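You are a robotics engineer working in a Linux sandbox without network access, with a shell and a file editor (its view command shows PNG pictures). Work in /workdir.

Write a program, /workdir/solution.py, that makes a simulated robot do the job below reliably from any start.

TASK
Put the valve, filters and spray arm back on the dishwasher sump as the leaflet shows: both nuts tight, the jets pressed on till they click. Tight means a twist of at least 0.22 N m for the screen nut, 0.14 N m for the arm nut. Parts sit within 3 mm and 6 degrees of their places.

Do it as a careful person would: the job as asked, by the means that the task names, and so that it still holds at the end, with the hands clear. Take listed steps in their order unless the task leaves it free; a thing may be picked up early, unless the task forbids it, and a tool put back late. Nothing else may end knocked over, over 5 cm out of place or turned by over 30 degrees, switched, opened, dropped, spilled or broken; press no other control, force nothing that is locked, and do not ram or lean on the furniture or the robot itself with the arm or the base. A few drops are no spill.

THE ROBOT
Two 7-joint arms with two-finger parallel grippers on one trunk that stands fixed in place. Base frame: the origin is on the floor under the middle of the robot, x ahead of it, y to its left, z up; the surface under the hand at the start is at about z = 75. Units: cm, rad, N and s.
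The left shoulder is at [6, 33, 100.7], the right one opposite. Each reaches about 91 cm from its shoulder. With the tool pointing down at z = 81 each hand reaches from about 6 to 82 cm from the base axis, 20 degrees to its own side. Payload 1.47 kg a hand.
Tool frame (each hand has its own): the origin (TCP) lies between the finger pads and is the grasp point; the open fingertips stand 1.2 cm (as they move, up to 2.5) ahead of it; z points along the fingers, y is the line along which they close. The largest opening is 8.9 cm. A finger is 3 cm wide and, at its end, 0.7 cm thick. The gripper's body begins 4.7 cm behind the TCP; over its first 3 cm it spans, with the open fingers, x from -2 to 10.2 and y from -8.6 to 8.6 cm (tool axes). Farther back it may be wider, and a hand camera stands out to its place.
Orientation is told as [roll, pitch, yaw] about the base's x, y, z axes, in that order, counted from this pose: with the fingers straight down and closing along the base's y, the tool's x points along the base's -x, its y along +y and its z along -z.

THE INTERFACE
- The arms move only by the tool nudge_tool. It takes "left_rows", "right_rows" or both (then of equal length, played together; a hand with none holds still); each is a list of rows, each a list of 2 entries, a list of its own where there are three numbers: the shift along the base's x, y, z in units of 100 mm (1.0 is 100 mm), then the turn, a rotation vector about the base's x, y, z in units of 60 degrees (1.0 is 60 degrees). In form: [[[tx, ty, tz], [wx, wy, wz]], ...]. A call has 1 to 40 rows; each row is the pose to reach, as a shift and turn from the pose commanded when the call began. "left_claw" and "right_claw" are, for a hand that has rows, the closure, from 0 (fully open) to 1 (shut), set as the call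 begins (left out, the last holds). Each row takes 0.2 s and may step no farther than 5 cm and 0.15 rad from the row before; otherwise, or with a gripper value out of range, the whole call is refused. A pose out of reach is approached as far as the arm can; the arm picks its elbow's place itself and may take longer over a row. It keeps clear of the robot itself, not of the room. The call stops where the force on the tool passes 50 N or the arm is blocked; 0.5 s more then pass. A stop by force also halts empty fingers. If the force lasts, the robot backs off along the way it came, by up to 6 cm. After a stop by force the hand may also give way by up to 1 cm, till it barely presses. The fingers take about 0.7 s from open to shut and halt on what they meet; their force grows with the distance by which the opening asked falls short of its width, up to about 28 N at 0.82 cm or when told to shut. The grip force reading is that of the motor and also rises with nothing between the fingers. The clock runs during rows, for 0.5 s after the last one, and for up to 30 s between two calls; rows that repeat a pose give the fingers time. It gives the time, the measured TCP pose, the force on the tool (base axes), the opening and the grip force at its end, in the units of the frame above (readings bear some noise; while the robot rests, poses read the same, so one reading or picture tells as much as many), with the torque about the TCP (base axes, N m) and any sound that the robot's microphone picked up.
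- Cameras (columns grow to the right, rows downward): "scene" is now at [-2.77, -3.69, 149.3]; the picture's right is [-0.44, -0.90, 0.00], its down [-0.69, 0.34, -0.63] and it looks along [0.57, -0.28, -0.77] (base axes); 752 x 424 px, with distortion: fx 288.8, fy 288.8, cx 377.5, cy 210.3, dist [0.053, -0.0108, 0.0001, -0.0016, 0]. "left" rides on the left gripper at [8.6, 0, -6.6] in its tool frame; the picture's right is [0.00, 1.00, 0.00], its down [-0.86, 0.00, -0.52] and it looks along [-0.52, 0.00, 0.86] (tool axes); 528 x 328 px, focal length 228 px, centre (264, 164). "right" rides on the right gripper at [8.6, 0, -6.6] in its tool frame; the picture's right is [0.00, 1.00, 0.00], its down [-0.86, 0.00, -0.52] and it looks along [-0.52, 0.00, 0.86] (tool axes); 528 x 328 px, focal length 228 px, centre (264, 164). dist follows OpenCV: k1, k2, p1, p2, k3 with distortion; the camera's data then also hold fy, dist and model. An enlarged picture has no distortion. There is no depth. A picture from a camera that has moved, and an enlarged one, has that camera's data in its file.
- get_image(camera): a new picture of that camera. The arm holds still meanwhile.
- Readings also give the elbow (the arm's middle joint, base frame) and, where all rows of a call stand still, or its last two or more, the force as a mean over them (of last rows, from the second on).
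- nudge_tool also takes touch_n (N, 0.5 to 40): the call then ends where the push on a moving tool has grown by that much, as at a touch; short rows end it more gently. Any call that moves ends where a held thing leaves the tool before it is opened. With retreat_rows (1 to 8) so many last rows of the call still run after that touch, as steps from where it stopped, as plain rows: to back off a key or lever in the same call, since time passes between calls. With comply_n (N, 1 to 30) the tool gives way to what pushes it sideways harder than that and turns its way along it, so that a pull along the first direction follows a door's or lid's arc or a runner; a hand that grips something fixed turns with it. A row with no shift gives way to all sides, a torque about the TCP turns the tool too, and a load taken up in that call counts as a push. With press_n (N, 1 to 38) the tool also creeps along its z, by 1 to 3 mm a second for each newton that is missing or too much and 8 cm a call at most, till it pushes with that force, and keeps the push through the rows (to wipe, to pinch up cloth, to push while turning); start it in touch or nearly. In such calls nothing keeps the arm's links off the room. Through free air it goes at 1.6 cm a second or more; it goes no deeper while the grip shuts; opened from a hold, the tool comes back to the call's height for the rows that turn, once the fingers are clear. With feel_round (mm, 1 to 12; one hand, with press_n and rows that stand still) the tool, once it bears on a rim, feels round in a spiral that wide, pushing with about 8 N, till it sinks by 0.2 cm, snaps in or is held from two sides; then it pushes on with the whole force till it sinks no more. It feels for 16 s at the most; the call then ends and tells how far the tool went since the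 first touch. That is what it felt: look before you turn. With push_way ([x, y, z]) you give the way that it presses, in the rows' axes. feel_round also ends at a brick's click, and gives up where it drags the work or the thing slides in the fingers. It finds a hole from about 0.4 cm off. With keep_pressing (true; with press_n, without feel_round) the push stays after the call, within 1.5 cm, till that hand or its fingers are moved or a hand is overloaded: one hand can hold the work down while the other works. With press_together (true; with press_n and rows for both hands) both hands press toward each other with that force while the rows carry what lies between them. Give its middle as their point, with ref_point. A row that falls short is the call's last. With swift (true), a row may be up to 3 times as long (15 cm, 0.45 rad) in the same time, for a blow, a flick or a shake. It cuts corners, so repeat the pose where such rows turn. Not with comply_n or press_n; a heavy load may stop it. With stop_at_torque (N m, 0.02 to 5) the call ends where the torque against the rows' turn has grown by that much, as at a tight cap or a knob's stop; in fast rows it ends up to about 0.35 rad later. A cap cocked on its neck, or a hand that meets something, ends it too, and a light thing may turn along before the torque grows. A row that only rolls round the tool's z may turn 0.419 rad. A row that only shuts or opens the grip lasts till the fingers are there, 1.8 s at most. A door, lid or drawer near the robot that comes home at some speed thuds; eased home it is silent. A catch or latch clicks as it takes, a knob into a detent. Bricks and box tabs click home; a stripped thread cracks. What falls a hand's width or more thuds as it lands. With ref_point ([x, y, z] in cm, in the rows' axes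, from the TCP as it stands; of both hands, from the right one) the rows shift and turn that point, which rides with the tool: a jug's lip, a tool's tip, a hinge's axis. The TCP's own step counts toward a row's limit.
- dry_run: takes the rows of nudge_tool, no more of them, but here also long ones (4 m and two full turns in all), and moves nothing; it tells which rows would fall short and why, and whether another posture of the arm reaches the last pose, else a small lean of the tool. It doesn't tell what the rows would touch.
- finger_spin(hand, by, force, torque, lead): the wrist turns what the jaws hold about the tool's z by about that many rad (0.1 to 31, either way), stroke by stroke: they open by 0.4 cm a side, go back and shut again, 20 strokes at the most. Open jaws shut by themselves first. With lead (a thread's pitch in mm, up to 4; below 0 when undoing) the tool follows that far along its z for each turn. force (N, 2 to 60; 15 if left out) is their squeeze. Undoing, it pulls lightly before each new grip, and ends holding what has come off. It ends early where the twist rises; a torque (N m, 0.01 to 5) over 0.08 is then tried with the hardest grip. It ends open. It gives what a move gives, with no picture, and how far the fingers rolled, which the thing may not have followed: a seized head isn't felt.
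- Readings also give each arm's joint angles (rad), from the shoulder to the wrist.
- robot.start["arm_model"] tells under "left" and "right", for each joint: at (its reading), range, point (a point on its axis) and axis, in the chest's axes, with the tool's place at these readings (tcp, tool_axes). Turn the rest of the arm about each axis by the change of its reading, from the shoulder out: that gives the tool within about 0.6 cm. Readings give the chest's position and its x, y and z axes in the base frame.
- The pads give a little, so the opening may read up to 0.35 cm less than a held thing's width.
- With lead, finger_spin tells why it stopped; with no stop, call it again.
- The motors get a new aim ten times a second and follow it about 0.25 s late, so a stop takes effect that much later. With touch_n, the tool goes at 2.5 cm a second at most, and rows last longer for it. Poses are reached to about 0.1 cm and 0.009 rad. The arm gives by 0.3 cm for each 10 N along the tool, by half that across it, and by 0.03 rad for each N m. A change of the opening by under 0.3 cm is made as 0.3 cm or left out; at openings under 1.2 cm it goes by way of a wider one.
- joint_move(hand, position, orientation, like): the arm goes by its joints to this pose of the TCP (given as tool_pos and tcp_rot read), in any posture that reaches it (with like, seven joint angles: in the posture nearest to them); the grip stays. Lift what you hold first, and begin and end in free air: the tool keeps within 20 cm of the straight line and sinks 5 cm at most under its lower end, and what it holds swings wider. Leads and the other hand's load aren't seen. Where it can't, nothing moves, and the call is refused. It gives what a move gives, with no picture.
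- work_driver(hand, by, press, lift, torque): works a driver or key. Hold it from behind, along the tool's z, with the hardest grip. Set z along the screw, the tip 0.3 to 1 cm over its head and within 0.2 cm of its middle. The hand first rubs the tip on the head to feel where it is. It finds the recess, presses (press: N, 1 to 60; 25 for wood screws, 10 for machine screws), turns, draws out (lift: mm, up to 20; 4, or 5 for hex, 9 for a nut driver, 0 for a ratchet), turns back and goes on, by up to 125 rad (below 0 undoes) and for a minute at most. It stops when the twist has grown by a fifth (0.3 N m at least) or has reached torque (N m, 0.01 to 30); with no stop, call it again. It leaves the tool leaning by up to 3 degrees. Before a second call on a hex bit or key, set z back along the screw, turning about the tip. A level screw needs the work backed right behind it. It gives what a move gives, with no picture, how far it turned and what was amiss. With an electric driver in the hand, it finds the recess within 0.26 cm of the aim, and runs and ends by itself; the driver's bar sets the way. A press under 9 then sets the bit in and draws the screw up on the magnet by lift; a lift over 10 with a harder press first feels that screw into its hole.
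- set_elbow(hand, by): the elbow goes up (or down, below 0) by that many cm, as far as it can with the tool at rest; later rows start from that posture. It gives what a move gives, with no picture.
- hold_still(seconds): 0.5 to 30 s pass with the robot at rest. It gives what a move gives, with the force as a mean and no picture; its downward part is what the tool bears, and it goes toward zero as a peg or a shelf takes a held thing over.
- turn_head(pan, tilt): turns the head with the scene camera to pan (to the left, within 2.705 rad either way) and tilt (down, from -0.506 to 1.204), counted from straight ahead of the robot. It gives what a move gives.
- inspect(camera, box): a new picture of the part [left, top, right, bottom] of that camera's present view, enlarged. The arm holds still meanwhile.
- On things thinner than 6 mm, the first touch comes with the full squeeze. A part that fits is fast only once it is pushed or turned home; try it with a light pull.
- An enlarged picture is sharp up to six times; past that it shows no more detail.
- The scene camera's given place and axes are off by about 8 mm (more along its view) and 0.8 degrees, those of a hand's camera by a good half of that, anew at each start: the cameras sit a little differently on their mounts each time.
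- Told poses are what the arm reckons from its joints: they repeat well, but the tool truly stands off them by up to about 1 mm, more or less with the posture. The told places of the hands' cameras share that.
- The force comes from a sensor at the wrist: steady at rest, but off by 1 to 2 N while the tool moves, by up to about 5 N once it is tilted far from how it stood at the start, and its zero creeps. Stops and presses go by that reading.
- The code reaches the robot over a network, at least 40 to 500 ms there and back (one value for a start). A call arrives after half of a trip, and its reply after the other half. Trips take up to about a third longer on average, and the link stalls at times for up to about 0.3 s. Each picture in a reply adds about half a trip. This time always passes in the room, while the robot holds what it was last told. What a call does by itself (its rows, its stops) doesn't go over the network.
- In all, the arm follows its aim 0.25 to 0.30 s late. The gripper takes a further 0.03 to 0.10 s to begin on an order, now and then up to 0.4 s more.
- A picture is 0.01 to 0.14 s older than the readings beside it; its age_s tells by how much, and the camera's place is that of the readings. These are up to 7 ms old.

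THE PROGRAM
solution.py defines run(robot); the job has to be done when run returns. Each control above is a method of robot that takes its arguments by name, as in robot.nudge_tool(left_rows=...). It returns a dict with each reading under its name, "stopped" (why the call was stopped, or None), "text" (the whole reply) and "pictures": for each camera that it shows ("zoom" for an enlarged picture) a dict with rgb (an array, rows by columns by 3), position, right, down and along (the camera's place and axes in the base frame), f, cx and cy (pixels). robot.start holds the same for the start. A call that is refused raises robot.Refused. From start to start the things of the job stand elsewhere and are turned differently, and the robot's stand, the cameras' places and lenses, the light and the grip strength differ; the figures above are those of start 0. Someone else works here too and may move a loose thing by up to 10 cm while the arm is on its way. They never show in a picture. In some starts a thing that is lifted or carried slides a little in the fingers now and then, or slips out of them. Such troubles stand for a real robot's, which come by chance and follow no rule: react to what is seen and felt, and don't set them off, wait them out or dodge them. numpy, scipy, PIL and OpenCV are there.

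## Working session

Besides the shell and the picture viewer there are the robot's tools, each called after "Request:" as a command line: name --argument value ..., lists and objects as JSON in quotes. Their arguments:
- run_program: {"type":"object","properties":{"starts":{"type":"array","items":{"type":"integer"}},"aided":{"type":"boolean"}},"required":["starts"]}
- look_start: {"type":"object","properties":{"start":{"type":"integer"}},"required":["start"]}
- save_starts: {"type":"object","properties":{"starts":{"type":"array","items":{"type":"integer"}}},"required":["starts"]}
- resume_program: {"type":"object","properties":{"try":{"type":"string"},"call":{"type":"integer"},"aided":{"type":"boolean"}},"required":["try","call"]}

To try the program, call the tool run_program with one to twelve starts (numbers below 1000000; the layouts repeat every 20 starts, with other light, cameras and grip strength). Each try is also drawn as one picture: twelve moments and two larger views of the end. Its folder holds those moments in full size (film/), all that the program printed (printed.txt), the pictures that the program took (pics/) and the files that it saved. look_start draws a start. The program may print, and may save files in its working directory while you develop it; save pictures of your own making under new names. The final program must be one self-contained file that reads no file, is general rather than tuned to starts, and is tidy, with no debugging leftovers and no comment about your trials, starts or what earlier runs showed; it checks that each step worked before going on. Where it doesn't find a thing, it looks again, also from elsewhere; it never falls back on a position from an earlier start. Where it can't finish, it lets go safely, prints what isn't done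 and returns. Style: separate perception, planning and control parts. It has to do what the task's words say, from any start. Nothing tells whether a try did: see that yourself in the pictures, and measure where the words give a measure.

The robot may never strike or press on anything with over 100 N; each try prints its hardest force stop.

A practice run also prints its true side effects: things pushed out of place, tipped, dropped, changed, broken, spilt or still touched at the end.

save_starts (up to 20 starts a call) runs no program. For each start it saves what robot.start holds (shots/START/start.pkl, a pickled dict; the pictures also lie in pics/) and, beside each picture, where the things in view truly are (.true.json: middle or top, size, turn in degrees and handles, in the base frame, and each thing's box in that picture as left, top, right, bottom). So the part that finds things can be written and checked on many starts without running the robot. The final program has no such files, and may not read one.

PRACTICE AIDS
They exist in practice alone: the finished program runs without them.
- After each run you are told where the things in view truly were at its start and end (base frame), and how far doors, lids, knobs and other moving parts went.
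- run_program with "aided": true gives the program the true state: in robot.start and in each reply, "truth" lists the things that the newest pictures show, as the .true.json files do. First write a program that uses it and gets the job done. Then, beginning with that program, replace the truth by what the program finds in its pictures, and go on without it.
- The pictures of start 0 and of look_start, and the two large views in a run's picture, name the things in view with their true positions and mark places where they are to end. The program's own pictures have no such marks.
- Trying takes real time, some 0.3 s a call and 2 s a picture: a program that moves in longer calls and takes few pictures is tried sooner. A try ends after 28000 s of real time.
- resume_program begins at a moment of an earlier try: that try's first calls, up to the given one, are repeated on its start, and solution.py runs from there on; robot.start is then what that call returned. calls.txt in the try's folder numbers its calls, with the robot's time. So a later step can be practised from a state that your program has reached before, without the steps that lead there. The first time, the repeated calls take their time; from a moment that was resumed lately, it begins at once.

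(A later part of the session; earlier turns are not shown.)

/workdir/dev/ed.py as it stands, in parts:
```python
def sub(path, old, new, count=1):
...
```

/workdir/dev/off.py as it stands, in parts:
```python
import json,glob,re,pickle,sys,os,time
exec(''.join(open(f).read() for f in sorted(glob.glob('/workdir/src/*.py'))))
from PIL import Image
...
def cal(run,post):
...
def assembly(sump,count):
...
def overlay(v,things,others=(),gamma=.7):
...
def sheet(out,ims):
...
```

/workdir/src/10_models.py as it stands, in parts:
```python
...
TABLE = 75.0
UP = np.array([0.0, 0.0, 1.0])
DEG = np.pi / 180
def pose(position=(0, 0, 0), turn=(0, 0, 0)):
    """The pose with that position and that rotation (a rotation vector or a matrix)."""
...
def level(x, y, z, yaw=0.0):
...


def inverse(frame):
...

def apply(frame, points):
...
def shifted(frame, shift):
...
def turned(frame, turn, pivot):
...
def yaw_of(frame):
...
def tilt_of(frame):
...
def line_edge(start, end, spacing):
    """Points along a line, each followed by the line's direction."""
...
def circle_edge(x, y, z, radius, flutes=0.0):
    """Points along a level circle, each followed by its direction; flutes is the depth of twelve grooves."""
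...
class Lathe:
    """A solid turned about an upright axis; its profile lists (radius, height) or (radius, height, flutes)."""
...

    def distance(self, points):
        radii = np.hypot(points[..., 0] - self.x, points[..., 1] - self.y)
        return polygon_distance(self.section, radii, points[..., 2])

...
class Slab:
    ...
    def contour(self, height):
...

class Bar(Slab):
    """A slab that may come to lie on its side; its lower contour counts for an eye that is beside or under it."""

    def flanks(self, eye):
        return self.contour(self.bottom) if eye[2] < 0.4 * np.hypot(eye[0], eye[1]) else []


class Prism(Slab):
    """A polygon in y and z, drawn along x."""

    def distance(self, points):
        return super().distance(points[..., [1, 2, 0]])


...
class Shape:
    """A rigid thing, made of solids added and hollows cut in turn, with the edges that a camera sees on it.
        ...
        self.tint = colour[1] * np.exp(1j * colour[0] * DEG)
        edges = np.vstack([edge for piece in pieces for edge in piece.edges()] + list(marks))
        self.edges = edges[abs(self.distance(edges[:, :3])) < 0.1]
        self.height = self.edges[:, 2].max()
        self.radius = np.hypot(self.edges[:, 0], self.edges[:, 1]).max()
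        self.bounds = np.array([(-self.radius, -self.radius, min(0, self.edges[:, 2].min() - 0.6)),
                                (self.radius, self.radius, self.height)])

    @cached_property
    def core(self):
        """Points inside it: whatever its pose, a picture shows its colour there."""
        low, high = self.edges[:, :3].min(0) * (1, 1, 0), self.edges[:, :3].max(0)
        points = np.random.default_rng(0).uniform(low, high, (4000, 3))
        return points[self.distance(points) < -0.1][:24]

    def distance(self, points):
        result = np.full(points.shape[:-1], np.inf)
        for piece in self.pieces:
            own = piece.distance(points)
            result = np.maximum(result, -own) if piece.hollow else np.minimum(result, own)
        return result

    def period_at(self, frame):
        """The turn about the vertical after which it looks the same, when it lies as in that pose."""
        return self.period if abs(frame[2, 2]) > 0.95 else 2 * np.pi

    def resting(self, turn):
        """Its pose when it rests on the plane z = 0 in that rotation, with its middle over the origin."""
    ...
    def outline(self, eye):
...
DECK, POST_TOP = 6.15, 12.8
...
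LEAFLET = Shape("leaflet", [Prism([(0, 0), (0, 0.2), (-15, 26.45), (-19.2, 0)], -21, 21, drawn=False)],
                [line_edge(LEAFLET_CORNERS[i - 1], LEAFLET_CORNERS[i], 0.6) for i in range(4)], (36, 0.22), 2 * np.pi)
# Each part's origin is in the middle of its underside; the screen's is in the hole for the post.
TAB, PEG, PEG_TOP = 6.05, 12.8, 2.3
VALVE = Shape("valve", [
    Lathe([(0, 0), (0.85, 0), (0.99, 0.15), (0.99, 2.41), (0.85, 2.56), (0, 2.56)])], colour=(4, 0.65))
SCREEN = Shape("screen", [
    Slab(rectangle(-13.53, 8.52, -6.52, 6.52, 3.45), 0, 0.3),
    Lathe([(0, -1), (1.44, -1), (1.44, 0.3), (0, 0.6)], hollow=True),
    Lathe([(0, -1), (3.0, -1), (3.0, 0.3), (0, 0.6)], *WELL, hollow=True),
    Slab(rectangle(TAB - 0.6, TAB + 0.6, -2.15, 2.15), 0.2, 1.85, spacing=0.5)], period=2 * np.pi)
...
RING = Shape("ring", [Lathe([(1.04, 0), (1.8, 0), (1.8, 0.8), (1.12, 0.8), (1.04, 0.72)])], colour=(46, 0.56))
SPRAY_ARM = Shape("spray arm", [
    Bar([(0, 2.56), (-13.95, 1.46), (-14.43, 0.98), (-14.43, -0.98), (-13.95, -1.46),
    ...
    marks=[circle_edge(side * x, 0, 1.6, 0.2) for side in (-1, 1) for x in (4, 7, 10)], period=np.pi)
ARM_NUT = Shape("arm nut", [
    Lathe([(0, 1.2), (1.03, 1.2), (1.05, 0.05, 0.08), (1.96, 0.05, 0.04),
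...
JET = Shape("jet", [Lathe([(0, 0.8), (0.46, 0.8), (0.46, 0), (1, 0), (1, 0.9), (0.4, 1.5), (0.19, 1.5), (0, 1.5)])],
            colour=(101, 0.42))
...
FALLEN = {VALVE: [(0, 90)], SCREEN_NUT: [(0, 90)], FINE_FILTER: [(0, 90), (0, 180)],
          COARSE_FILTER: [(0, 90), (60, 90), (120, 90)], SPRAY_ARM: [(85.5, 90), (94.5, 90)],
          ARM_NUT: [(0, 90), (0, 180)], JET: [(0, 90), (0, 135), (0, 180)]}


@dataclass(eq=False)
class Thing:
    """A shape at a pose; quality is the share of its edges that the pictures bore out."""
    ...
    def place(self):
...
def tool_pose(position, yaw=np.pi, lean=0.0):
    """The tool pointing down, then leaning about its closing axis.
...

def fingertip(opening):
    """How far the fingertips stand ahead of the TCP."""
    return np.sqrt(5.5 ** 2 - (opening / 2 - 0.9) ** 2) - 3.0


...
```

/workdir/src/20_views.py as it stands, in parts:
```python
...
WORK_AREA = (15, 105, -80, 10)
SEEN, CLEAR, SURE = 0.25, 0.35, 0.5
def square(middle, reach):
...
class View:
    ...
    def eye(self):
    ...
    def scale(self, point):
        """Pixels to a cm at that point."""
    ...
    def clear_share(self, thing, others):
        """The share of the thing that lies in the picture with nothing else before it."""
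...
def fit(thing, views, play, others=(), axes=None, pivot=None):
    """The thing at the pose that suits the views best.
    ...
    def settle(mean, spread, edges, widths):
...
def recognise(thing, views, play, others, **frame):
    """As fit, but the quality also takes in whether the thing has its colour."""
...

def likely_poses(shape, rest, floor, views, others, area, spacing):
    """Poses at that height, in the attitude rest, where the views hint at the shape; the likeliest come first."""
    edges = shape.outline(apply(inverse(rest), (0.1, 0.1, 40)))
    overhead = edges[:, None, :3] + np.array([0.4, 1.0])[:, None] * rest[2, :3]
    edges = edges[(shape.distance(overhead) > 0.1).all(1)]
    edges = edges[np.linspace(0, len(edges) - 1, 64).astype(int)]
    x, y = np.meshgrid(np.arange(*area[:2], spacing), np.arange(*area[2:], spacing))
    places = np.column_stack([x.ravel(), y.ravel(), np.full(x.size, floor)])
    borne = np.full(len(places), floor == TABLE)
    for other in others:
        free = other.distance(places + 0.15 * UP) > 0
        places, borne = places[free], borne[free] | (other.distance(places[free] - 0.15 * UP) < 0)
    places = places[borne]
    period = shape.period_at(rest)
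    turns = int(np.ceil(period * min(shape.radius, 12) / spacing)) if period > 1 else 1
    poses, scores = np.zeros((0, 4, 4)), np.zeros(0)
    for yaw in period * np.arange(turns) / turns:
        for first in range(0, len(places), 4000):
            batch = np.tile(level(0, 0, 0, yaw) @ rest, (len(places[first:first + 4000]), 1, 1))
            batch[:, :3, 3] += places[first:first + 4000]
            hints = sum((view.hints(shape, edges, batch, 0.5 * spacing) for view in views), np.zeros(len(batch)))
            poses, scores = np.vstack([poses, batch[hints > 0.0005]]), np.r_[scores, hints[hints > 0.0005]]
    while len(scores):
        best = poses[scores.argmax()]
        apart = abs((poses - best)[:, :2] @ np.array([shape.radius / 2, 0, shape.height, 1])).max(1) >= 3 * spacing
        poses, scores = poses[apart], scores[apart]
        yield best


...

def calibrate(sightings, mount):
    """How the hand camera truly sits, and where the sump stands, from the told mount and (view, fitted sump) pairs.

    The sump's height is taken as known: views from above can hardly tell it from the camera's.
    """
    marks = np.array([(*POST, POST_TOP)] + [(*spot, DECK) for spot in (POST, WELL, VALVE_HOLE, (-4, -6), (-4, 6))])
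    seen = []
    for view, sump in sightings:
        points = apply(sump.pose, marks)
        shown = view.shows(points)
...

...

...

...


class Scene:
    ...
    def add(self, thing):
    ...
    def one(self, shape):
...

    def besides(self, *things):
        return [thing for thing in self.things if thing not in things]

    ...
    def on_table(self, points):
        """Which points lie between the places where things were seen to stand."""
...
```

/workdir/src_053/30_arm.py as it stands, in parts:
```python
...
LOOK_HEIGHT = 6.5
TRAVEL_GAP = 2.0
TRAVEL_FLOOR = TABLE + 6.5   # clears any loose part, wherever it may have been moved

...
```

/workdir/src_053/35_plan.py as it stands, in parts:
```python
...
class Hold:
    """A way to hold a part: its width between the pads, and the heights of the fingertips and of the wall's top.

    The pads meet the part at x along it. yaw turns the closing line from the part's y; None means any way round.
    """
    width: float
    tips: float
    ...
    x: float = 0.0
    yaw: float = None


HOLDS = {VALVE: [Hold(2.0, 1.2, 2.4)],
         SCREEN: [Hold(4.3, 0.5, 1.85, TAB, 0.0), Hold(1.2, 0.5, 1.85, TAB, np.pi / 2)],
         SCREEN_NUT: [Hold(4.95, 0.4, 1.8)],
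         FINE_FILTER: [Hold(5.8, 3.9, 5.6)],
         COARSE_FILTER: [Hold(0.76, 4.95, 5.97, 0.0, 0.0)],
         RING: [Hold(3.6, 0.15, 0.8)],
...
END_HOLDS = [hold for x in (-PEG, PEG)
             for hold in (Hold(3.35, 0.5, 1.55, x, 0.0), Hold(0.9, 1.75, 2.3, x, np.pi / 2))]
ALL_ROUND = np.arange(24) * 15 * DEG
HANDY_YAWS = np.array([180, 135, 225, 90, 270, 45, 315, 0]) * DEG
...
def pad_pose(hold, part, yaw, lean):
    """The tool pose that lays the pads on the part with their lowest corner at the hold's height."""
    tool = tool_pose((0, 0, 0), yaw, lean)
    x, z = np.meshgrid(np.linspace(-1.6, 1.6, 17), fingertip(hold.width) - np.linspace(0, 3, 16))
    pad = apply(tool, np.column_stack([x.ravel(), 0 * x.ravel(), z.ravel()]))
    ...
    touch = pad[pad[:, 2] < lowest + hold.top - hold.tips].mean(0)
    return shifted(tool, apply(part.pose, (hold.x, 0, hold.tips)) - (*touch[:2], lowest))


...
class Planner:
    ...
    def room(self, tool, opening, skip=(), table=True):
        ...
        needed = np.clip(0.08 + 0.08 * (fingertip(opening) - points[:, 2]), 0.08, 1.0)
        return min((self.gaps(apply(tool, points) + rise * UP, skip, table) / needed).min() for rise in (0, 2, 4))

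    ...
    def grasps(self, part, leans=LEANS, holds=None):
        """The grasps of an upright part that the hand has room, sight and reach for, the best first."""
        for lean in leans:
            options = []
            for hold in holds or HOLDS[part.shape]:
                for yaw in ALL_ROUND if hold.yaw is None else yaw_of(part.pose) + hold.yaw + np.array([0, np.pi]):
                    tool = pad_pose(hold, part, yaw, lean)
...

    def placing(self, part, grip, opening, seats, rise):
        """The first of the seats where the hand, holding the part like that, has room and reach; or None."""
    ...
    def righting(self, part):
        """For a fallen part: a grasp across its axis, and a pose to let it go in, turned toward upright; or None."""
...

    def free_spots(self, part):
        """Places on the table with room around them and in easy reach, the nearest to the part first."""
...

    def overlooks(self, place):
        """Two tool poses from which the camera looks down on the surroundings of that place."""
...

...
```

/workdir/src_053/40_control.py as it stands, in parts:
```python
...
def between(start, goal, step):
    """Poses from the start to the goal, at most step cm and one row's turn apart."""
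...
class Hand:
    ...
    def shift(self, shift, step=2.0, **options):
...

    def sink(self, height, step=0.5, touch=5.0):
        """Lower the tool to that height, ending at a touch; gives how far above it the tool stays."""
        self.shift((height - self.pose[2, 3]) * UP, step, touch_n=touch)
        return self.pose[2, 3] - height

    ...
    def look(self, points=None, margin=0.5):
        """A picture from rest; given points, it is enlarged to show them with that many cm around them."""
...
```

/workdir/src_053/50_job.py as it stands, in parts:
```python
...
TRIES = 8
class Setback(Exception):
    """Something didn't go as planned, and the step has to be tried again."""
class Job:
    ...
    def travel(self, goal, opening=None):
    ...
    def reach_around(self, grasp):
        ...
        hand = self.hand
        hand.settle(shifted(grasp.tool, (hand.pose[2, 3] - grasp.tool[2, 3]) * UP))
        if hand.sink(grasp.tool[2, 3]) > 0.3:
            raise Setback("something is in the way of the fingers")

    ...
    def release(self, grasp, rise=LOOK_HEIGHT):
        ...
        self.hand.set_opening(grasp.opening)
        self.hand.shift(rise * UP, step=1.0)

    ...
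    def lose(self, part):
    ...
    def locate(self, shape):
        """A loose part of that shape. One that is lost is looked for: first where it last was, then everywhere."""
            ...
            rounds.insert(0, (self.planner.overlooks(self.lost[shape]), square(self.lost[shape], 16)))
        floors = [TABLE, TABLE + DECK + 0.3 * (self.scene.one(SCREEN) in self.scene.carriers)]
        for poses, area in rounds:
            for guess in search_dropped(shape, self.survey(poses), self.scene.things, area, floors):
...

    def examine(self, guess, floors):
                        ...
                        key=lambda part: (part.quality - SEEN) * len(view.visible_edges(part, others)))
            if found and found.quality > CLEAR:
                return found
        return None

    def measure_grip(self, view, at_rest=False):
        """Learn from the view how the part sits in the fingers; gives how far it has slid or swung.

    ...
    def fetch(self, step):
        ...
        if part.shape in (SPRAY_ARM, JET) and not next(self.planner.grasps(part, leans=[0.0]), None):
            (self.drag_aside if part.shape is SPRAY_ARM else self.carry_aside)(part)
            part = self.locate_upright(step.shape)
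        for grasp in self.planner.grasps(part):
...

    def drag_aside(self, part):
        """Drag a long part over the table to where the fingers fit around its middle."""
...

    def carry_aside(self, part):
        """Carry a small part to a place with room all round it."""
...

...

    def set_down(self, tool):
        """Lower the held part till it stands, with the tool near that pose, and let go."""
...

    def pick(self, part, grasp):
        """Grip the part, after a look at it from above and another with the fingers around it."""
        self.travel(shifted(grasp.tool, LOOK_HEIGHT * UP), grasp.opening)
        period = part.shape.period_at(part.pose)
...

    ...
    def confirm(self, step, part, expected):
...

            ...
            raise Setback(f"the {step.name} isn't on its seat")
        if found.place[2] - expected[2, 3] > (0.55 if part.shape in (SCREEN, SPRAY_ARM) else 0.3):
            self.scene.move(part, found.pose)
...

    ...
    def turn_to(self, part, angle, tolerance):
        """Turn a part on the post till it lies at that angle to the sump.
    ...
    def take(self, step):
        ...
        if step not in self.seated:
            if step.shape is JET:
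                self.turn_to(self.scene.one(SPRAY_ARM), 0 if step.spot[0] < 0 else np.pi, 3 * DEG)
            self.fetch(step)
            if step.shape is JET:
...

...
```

View /workdir/pics/n3.png

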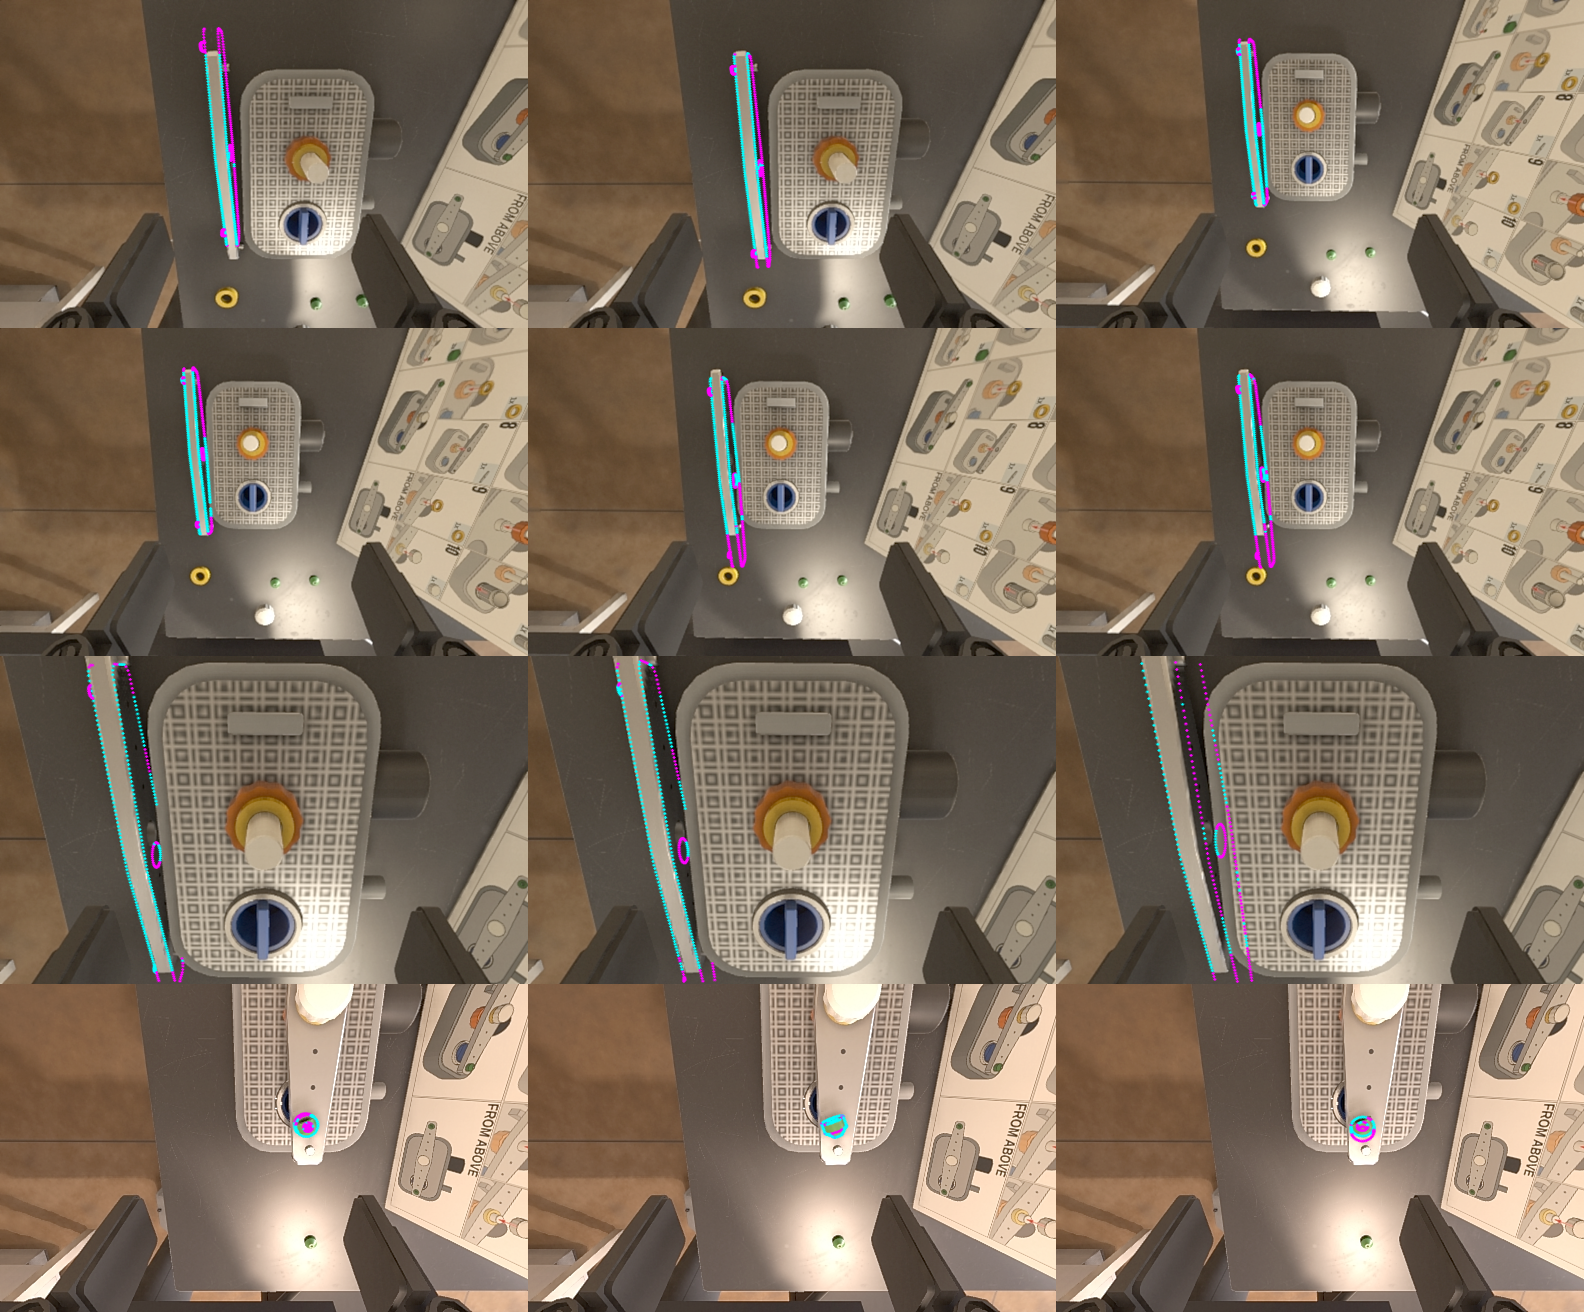

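```bash
cd /workdir && cat > /tmp/e2.py <<'EOF'
exec(open('/workdir/dev/ed.py').read())
M,V,P,C,J='10_models.py','20_views.py','35_plan.py','40_control.py','50_job.py'
import os
def anyfile(old,new):
    fs=[f for f in sorted(os.listdir('/workdir/src')) if old in open('/workdir/src/'+f).read()]
    assert len(fs)==1,(fs,old[:70]); sub(fs[0],old,new)
def span(start,end,new):
    fs=[f for f in sorted(os.listdir('/workdir/src')) if start in open('/workdir/src/'+f).read()]
    assert len(fs)==1,(fs,start[:70]); between(fs[0],start,end,new)

# ---- models
span('class Bar(Slab):','class Prism','''class Bar(Slab):
    """A slab that may come to lie on its side. An eye beside or under it also sees its lower contour and corners."""

    def flanks(self, eye):
        corners = [line_edge((*corner, self.bottom), (*corner, self.top), 0.1) for corner in self.corners]
        return self.contour(self.bottom) + corners if eye[2] < 0.4 * np.hypot(eye[0], eye[1]) else []


''')
anyfile('''    def distance(self, points):
        result = np.full(points.shape[:-1], np.inf)
''','''    @cached_property
    def sole(self):
        """Points all over its underside."""
        ticks = np.arange(-self.radius, self.radius, 0.4)
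        points = np.stack(np.meshgrid(ticks, ticks, [0.15]), -1).reshape(-1, 3)
        points = points[self.distance(points) < 0]
        rim = cv2.convexHull(np.float32(points[:, :2]), returnPoints=False)[:, 0]
        return np.vstack([points[rim], points[::7]]) * (1, 1, 0)

    def distance(self, points):
        result = np.full(points.shape[:-1], np.inf)
''')
anyfile('TAB, PEG, PEG_TOP = 6.05, 12.8, 2.3\n','TAB, PEG, ARM_TOP, PEG_TOP, HUB = 6.05, 12.8, 1.55, 2.3, 2.56\n')
span('SPRAY_ARM = Shape(','ARM_NUT = Shape(','''PEG_PROFILE = [(0, 1.5), (0.45, 1.6), (0.45, PEG_TOP - 0.09), (0.36, PEG_TOP), (0, PEG_TOP)]
ONE_PEG = Shape("peg", [Lathe(PEG_PROFILE)])
SPRAY_ARM = Shape("spray arm", [
    Bar([(0, HUB), (-13.95, 1.46), (-14.43, 0.98), (-14.43, -0.98), (-13.95, -1.46),
         (0, -HUB), (13.95, -1.46), (14.43, -0.98), (14.43, 0.98), (13.95, 1.46)], 0, ARM_TOP, spacing=0.3),
    Lathe([(0, 0), (1.035, 0), (1.035, 1.58), (0, 2)], hollow=True), Lathe(PEG_PROFILE, -PEG), Lathe(PEG_PROFILE, PEG)],
    marks=[circle_edge(side * x, 0, 1.6, 0.2) for side in (-1, 1) for x in (4, 7, 10)], period=np.pi)
''')
anyfile('''(0, 135), (0, 180)]}
''','''(0, 135), (0, 180)]}
FLAT_PARTS = (SCREEN, SPRAY_ARM)
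''')
anyfile('''def fingertip(opening):''','''def above(tool, rise):
    """The tool drawn back by that height, as straight up as the plane of its pads allows."""
    way = UP - tool[2, 1] * tool[:3, 1]
    return shifted(tool, rise * way / way[2])


def fingertip(opening):''')

# ---- perception
span('def likely_poses(','def calibrate(','''def grid(area, spacing, height):
    x, y = np.meshgrid(np.arange(*area[:2], spacing), np.arange(*area[2:], spacing))
    return np.stack([x, y, np.full(x.shape, height)], -1)


def level_poses(shape, rest, floor, others, area, spacing):
    """Batches of poses in the attitude rest, wherever the table or one of the others bears it at that height."""
    places = grid(area, spacing, floor).reshape(-1, 3)
    borne = np.full(len(places), floor == TABLE)
    for other in others:
        free = other.distance(places + 0.15 * UP) > 0
        places, borne = places[free], borne[free] | (other.distance(places[free] - 0.15 * UP) < 0)
    places = places[borne]
    period = shape.period_at(rest)
    turns = int(np.ceil(period * min(shape.radius, 12) / spacing)) if period > 1 else 1
    for yaw in period * np.arange(turns) / turns:
        for first in range(0, len(places), 4000):
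            batch = np.tile(level(0, 0, 0, yaw) @ rest, (len(places[first:first + 4000]), 1, 1))
            batch[:, :3, 3] += places[first:first + 4000]
            yield batch


def height_map(things, area, spacing):
    """How high over the table the things stand, on a grid over the area."""
    probes = grid(area, spacing, TABLE + 16)
    sinking = np.ones(probes.shape[:2], bool)
    while sinking.any():
        gaps = np.min([probes[sinking, 2] - TABLE] + [thing.distance(probes[sinking]) for thing in things], axis=0)
        probes[sinking, 2] -= np.where(gaps > 0.01, np.maximum(gaps, 0.15), 0)
        sinking[sinking] = gaps > 0.15
    return np.float32(np.maximum(probes[..., 2] - TABLE, 0))


def propped_poses(shape, others, area, spacing):
    """Batches of poses in which a flat part rests on the others: it tips away from what it touches till it is lowest."""
    middle = shape.sole.mean(0)
    sole, reach = np.float32(shape.sole - middle), np.ptp(shape.sole[:, :2], axis=0)
    ground, cell = np.add(area, shape.radius * np.array([-1, 1, -1, 1])), 0.4
    heights = height_map(others, ground, cell)

    def touch(places, angles):
        turns = Rotation.from_euler("xyz", angles).as_matrix()
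        points = sole @ np.float32(turns.transpose(0, 2, 1))
        cells = (points[..., :2] + np.float32(places[:, None, :2] - ground[::2])) / cell
        lifts = cv2.remap(heights, cells, None, cv2.INTER_NEAREST) - points[..., 2]
        return turns, lifts.max(1), sole[lifts.argmax(1), :2]

    for yaw in np.arange(0, shape.period, spacing / min(shape.radius, 12)):
        places = grid(area, spacing, TABLE).reshape(-1, 3)
        angles = np.tile((0, 0, yaw), (len(places), 1))
        turns, lifts, contacts = touch(places, angles)
        borne = (lifts > 0.3) & (lifts < 14)
        if borne.any():
            places, angles, turns, lifts, contacts = (item[borne] for item in (places, angles, turns, lifts, contacts))
            for step in np.geomspace(0.3, 0.02, 20):
                ways = contacts / reach
                angles[:, :2] += step * ways[:, ::-1] * (1, -1) / (np.linalg.norm(ways, axis=1, keepdims=True) + 0.01)
                tried, tried_lifts, contacts = touch(places, angles.clip((-1.3, -0.9, 0), (1.3, 0.9, None or 7)))
                turns[tried_lifts < lifts], lifts = tried[tried_lifts < lifts], np.minimum(lifts, tried_lifts)
            batch = np.tile(np.eye(4), (len(places), 1, 1))
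            batch[:, :3, :3], batch[:, :3, 3] = turns, places + lifts[:, None] * UP - turns @ middle
            yield batch


def guesses(shape, rest, batches, views, others, spacing):
    """Things at those of the poses, near the attitude rest, where the views hint at the shape; the likeliest first."""
    edges = shape.outline(apply(inverse(rest), (0.1, 0.1, 40)))
    overhead = edges[:, None, :3] + np.array([0.4, 1.0])[:, None] * rest[2, :3]
    edges = edges[(shape.distance(overhead) > 0.1).all(1)]
    edges = edges[np.linspace(0, len(edges) - 1, 64).astype(int)]
    poses, scores = np.zeros((0, 4, 4)), np.zeros(0)
    for batch in batches:
        hints = sum((view.hints(shape, edges, batch, 0.5 * spacing) for view in views), np.zeros(len(batch)))
        poses, scores = np.vstack([poses, batch[hints > 0.0005]]), np.r_[scores, hints[hints > 0.0005]]
    for _ in range(40):
        if not len(scores):
            break
        guess = Thing(shape, poses[scores.argmax()])
        gaps = abs((poses - guess.pose)[:, :2] @ np.array([shape.radius / 2, 0, shape.height, 1])).max(1)
        poses, scores = poses[gaps >= 3 * spacing], scores[gaps >= 3 * spacing]
        if any(view.clear_share(guess, others) > 0.5 for view in views):
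            yield guess


def best_views(thing, views, others):
    """The views in the order of how clear and how large they show the thing."""
    return sorted(views, key=lambda view: -view.clear_share(thing, others) ** 2 * view.scale(thing.middle))


def stands_apart(thing, others, overlap=0.0):
    return all(other.distance(apply(thing.pose, thing.shape.core)).min() > -overlap for other in others)


def search(shape, views, others, area=WORK_AREA, rest=np.eye(4), floor=TABLE):
    """The thing of that shape that the views show best in the area (x0, x1, y0, y1), or None."""
    spacing = float(np.clip(shape.radius / 5, 0.3, 1.1))
    turn = max(2 * spacing / shape.radius, 0.12) if shape.period_at(rest) else 0
    batches = level_poses(shape, rest, floor, others, area, spacing)
    best = Thing(shape, rest)
    for guess in islice(guesses(shape, rest, batches, views, others, spacing), 6):
        for view in best_views(guess, views, others)[:2]:
            found = recognise(guess, [view], [2 * spacing, 2 * spacing, 0, 0, 0, turn], others)
            found.quality *= view.clear_share(found, others)
            if stands_apart(found, others) and found.quality > best.quality:
                best = found
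        if best.quality > SURE:
            break
    return best if best.quality > SEEN else None


def search_propped(shape, views, others, area):
    """As search, for a flat part that lies askew on the others."""
    best = Thing(shape, np.eye(4))
    for found in islice(guesses(shape, np.eye(4), propped_poses(shape, others, area, 1.0), views, others, 1.0), 8):
        shown = best_views(found, views, others)[:3]
        for play in (1.5, 1.5, 1.2, 0.25, 0.12, 0.12), (0.6, 0.4, 0.5, 0.2, 0.04, 0.03):
            found = recognise(found, shown, play, others, axes=found.pose[:3, :3])
        found.quality *= shown[0].clear_share(found, others)
        if stands_apart(found, others, 0.2) and found.quality > best.quality:
            best = found
    return best if best.quality > SEEN else None


def search_dropped(shape, views, others, area, floors):
    """What is found for each of the floors and each way that the part may lie, upright on the table first."""
    rests = [np.eye(4)] + [shape.resting(Rotation.from_euler("zy", angles, degrees=True).as_matrix())
                           for angles in FALLEN.get(shape, ())]
    yield from filter(None, (search(shape, views, others, area, rest, floor) for floor in floors for rest in rests))
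    if shape in FLAT_PARTS and area != WORK_AREA and (found := search_propped(shape, views, others, area)):
        yield found


def facing(arm, views, others):
    """A spray arm on its edge looks much the same both ways round: gives it the way that views of its ends bear out."""
    def pegs_show(thing):
        pegs = (Thing(ONE_PEG, thing.pose @ pose((x, 0, 0))) for x in (-PEG, PEG))
        return sum(fit(peg, [view], [0.8, 0.2, 0.15, 0, 0, 0], [Thing(ARM_BODY, thing.pose), *others],
                       axes=thing.pose[:3, :3]).quality for peg, view in zip(pegs, views))

    return max(arm, replace(arm, pose=arm.pose @ pose(ARM_TOP * UP, (np.pi, 0, 0))), key=pegs_show)


''')
anyfile('angles.clip((-1.3, -0.9, 0), (1.3, 0.9, None or 7))','angles')
anyfile('''                tried, tried_lifts''','''                angles[:, :2] = angles[:, :2].clip((-1.3, -0.9), (1.3, 0.9))
                tried, tried_lifts''')
span('PEG_PROFILE = [','ARM_NUT = Shape(','''PEG_PROFILE = [(0, 1.5), (0.45, 1.6), (0.45, PEG_TOP - 0.09), (0.36, PEG_TOP), (0, PEG_TOP)]
ARM_PEG = Shape("peg", [Lathe(PEG_PROFILE)])
ARM_BODY = Shape("spray arm's body", [
    Bar([(0, HUB), (-13.95, 1.46), (-14.43, 0.98), (-14.43, -0.98), (-13.95, -1.46),
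         (0, -HUB), (13.95, -1.46), (14.43, -0.98), (14.43, 0.98), (13.95, 1.46)], 0, ARM_TOP, spacing=0.3),
    Lathe([(0, 0), (1.035, 0), (1.035, 1.58), (0, 2)], hollow=True)])
SPRAY_ARM = Shape("spray arm", ARM_BODY.pieces + [Lathe(PEG_PROFILE, x) for x in (-PEG, PEG)],
                  marks=[circle_edge(side * x, 0, 1.6, 0.2) for side in (-1, 1) for x in (4, 7, 10)], period=np.pi)
''')
anyfile('ONE_PEG','ARM_PEG')

# ---- planning
anyfile('''    The pads meet the part at x along it. yaw turns the closing line from the part's y; None means any way round.
''','''    The pads meet the part at x along it. yaw turns the closing line from the part's y; None means any way round.
    With a roll about the part's x, the hand comes from that side and the heights count from the part's x axis.
''')
anyfile('''    yaw: float = None
''','''    yaw: float = None
    roll: float = 0.0

    def frame(self, part):
        return part.pose @ pose(turn=(self.roll, 0, 0))
''')
anyfile('''ALL_ROUND = ''','''EDGE_HOLDS = [[Hold(width, top - depth, top, side * x, 0.0, roll * DEG) for side in (-1, 1) for roll in (-90, 90)]
              for x, width, top, depth in ((1, ARM_TOP, 2.45, 1.4), (5, ARM_TOP, 2.15, 1.4), (10, ARM_TOP, 1.75, 1.5),
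                                           (PEG, PEG_TOP, 1.55, 2.1))]
ALL_ROUND = ''')
anyfile('''    tool = tool_pose((0, 0, 0), yaw, lean)
    x, z = np.meshgrid''','''    tool = tool_pose((0, 0, 0), yaw - yaw_of(part.pose), lean)
    x, z = np.meshgrid''')
anyfile('''    return shifted(tool, apply(part.pose, (hold.x, 0, hold.tips)) - (*touch[:2], lowest))
''','''    spot = np.array([hold.x, np.sin(hold.roll) * hold.width / 2, hold.tips])
    return hold.frame(part) @ shifted(tool, spot - (*touch[:2], lowest))
''')
anyfile('self.gaps(apply(tool, points) + rise * UP, skip, table) / needed','self.gaps(apply(above(tool, rise), points), skip, table) / needed')
anyfile('''        """The grasps of an upright part that the hand has room, sight and reach for, the best first."""
        for lean in leans:
            options = []
            for hold in holds or HOLDS[part.shape]:
''','''        """The grasps from above that the hand has room, sight and reach for, the best first."""
        holds = [hold for hold in holds or HOLDS[part.shape] if tilt_of(hold.frame(part)) < STEEP]
        for lean in leans:
            options = []
            for hold in holds:
''')
anyfile('''TRAVEL_GAP = 2.0
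''','''STEEP = 50 * DEG   # the most that a part may be tilted for a hold from above
TRAVEL_GAP = 2.0
''')
span('    def free_spots(self, part):','    def overlooks','''    def moving_aside(self, part, holds=None, roll=0.0):
        """A grasp, and a pose with room all round to let the part go in, rolled by that angle about its lower edge."""
        hinge = (0, -np.sign(roll) * HUB, 0)
        yaws = HANDY_YAWS if part.shape is SPRAY_ARM else [yaw_of(part.pose)]
        seats = [level(*spot, yaw) @ turned(np.eye(4), (roll, 0, 0), hinge)
                 for yaw in yaws for spot in self.free_spots(part, yaw)[:12]]
        for grasp in self.grasps(part, holds=holds):
            seat = self.placing(part, inverse(grasp.tool) @ part.pose, grasp.opening, seats, LOOK_HEIGHT)
            if seat is not None:
                return grasp, seat
        return None

    def laying_flat(self, part):
        """For a spray arm on its edge: a grasp, and a pose to let it go in from which it sinks flat; or None."""
        rolls = np.sign(part.pose[2, 1]) * np.array([45, 58]) * DEG
        return next(filter(None, (self.moving_aside(part, holds, roll) for holds in EDGE_HOLDS for roll in rolls)), None)

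    def free_spots(self, part, yaw=0.0):
        """Places on the table in easy reach with room for the part at that yaw, the nearest to it first."""
        spots = grid((32, 72, -50, -10), 3.0, TABLE).reshape(-1, 3)
        spots = spots[self.scene.on_table(spots)]
        around = apply(level(0, 0, 0.5, yaw), part.shape.edges[::5, :3] * (1, 1, 0))
        gaps = self.gaps((spots[:, None] + around).reshape(-1, 3), [part], table=False).reshape(len(spots), -1).min(1)
        order = np.argsort(np.linalg.norm(spots - part.place, axis=1) - 30 * gaps)
        return spots[order[gaps[order] > 1]]

''')

# ---- control
anyfile('''    def sink(self, height, step=0.5, touch=5.0):
        """Lower the tool to that height, ending at a touch; gives how far above it the tool stays."""
        self.shift((height - self.pose[2, 3]) * UP, step, touch_n=touch)
''','''    def sink(self, height, step=0.5, touch=5.0, way=UP):
        """Lower the tool to that height, against that way and ending at a touch; gives how far above it it stays."""
        self.shift((height - self.pose[2, 3]) * way, step, touch_n=touch)
''')

# ---- job
anyfile('''        hand.settle(shifted(grasp.tool, (hand.pose[2, 3] - grasp.tool[2, 3]) * UP))
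        if hand.sink(grasp.tool[2, 3]) > 0.3:
''','''        hand.settle(shifted(grasp.tool, (hand.pose[2, 3] - grasp.tool[2, 3]) * way_out(grasp.tool)))
        if hand.sink(grasp.tool[2, 3], way=way_out(grasp.tool)) > 0.3:
''')
span('def above(tool, rise):','def fingertip','''def way_out(tool):
    """The shift that lifts the tool by 1 cm, as straight up as the plane of its pads allows."""
    way = UP - tool[2, 1] * tool[:3, 1]
    return way / way[2]


''')
anyfile('''        return min((self.gaps(apply(above(tool, rise), points), skip, table) / needed).min() for rise in (0, 2, 4))
''','''        points = apply(tool, points)
        return min((self.gaps(points + rise * way_out(tool), skip, table) / needed).min() for rise in (0, 2, 4))
''')
anyfile('self.hand.shift(rise * UP, step=1.0)','self.hand.shift(rise * way_out(self.hand.aim), step=1.0)')
anyfile('self.travel(shifted(grasp.tool, LOOK_HEIGHT * UP), grasp.opening)','self.travel(shifted(grasp.tool, LOOK_HEIGHT * way_out(grasp.tool)), grasp.opening)')
anyfile('''        floors = [TABLE, TABLE + DECK + 0.3 * (self.scene.one(SCREEN) in self.scene.carriers)]
''','''        floors = self.scene.floors()
''')
anyfile('''    def besides(self, *things):''','''    def floors(self):
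        """The heights of the level faces that a dropped part may land on."""
        seated = {part.shape: part for part in self.carriers}
        floors = [TABLE, TABLE + DECK + 0.3 * (SCREEN in seated)]
        return floors + [seated[SPRAY_ARM].place[2] + ARM_TOP + 0.03] if SPRAY_ARM in seated else floors

    def besides(self, *things):''')
anyfile('''            if found and found.quality > CLEAR:
                return found
''','''            if found and found.quality > CLEAR:
                if found.shape is SPRAY_ARM and tilt_of(found.pose) > STEEP:
                    ends = [self.hand.look(apply(found.pose, (x, 0, ARM_TOP / 2)), 2.5) for x in (-PEG, PEG)]
                    return facing(found, ends, others)
                return found
''')
anyfile('''            (self.drag_aside if part.shape is SPRAY_ARM else self.carry_aside)(part)
''','''            if part.shape is SPRAY_ARM and part.middle[2] < TABLE + 2:
                self.drag_aside(part)
            elif plan := self.planner.moving_aside(part, END_HOLDS if part.shape is SPRAY_ARM else None):
                self.carry(part, *plan)
''')
span('    def carry_aside(self, part):','    def set_down','''    def carry(self, part, grasp, seat):
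        self.pick(part, grasp)
        self.set_down(seat @ inverse(self.grip))

    def locate_upright(self, shape):
        """A loose part of that shape; one that has fallen over is turned and set down again till it stands."""
        for _ in range(TRIES):
            part = self.locate(shape)
            if shape is SCREEN or tilt_of(part.pose) < STEEP:
                return part
            if not (plan := self.planner.laying_flat(part) if shape is SPRAY_ARM else self.planner.righting(part)):
                self.lose(part)
                break
            self.carry(part, *plan)
        raise Setback(f"the {shape.name} can't be stood up")

''')
anyfile('''            if step.shape is JET:
                self.turn_to(''','''            if step.shape is JET:
                self.locate_upright(JET)   # it may lie on the spray arm, which is about to be turned
                self.turn_to(''')
anyfile('(0.55 if part.shape in (SCREEN, SPRAY_ARM) else 0.3)','(0.55 if part.shape in FLAT_PARTS else 0.3)')
EOF
python3 /tmp/e2.py && dev/mk.sh && cat > dev/o2.py <<'EOF'
exec(open('/workdir/dev/off.py').read().split("if __name__")[0])
ims=[]; print(len(SCREEN.sole),len(SPRAY_ARM.sole),SCREEN.sole.mean(0),SPRAY_ARM.sole.mean(0))
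run='053_start428'; m,s,l=cal(run,0); sc,seated=assembly(s,6); sc.add(Thing(LEAFLET,l))
for ns in (343,346),(330,):
    vs=[view(run,n,m) for n in ns]; t=time.time()
    for f in search_dropped(SPRAY_ARM,vs,sc.things,square((62,-24),16 if len(ns)>1 else 6),sc.floors()):
        g=facing(f,[vs[0],vs[0]],sc.things) if tilt_of(f.pose)>1 else f
        print(ns,f'{f.quality:.2f}',f.middle,f.pose[:3,0],f.pose[:3,2],g.pose[:3,2],round(time.time()-t,1)); ims.append(overlay(best_views(f,vs,sc.things)[0],[g],sc.things))
    print('t',time.time()-t)
sheet('pics/n3.png',ims[:9])
EOF
python3 dev/o2.py
```

```text
ok
239 117 [-1.67  0.06  0.  ] [0.33 0.01 0.  ]
(343, 346) 0.26 [ 67.16 -19.43  77.55] [-1.   -0.02 -0.08] [-0.02  1.    0.  ] [ 0.02 -1.   -0.  ] 11.0
(343, 346) 0.28 [ 63.03 -19.61  77.55] [-1.   -0.06  0.08] [-0.06  1.    0.  ] [ 0.06 -1.   -0.  ] 17.5
(343, 346) 0.43 [ 62.37 -19.38  78.43] [ 0.99  0.07 -0.09] [-0.05  0.97  0.22] [ 0.05 -0.97 -0.22] 51.9
t 51.98706674575806
(330,) 0.38 [ 61.84 -19.7   77.55] [-1.   -0.03 -0.08] [-0.03  1.    0.  ] [-0.03  1.    0.  ] 5.9
(330,) 0.37 [ 62.5  -19.67  77.55] [-0.99 -0.08  0.08] [-0.08  1.    0.  ] [-0.08  1.    0.  ] 9.2
(330,) 0.26 [ 64.14 -21.57  84.  ] [-1.   -0.02 -0.08] [-0.02  1.    0.  ] [ 0.02 -1.   -0.  ] 14.6
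(330,) 0.55 [ 60.98 -19.86  80.05] [-0.95  0.04 -0.3 ] [-0.06  0.95  0.31] [ 0.06 -0.95 -0.31] 27.8
t 27.89309549331665
```

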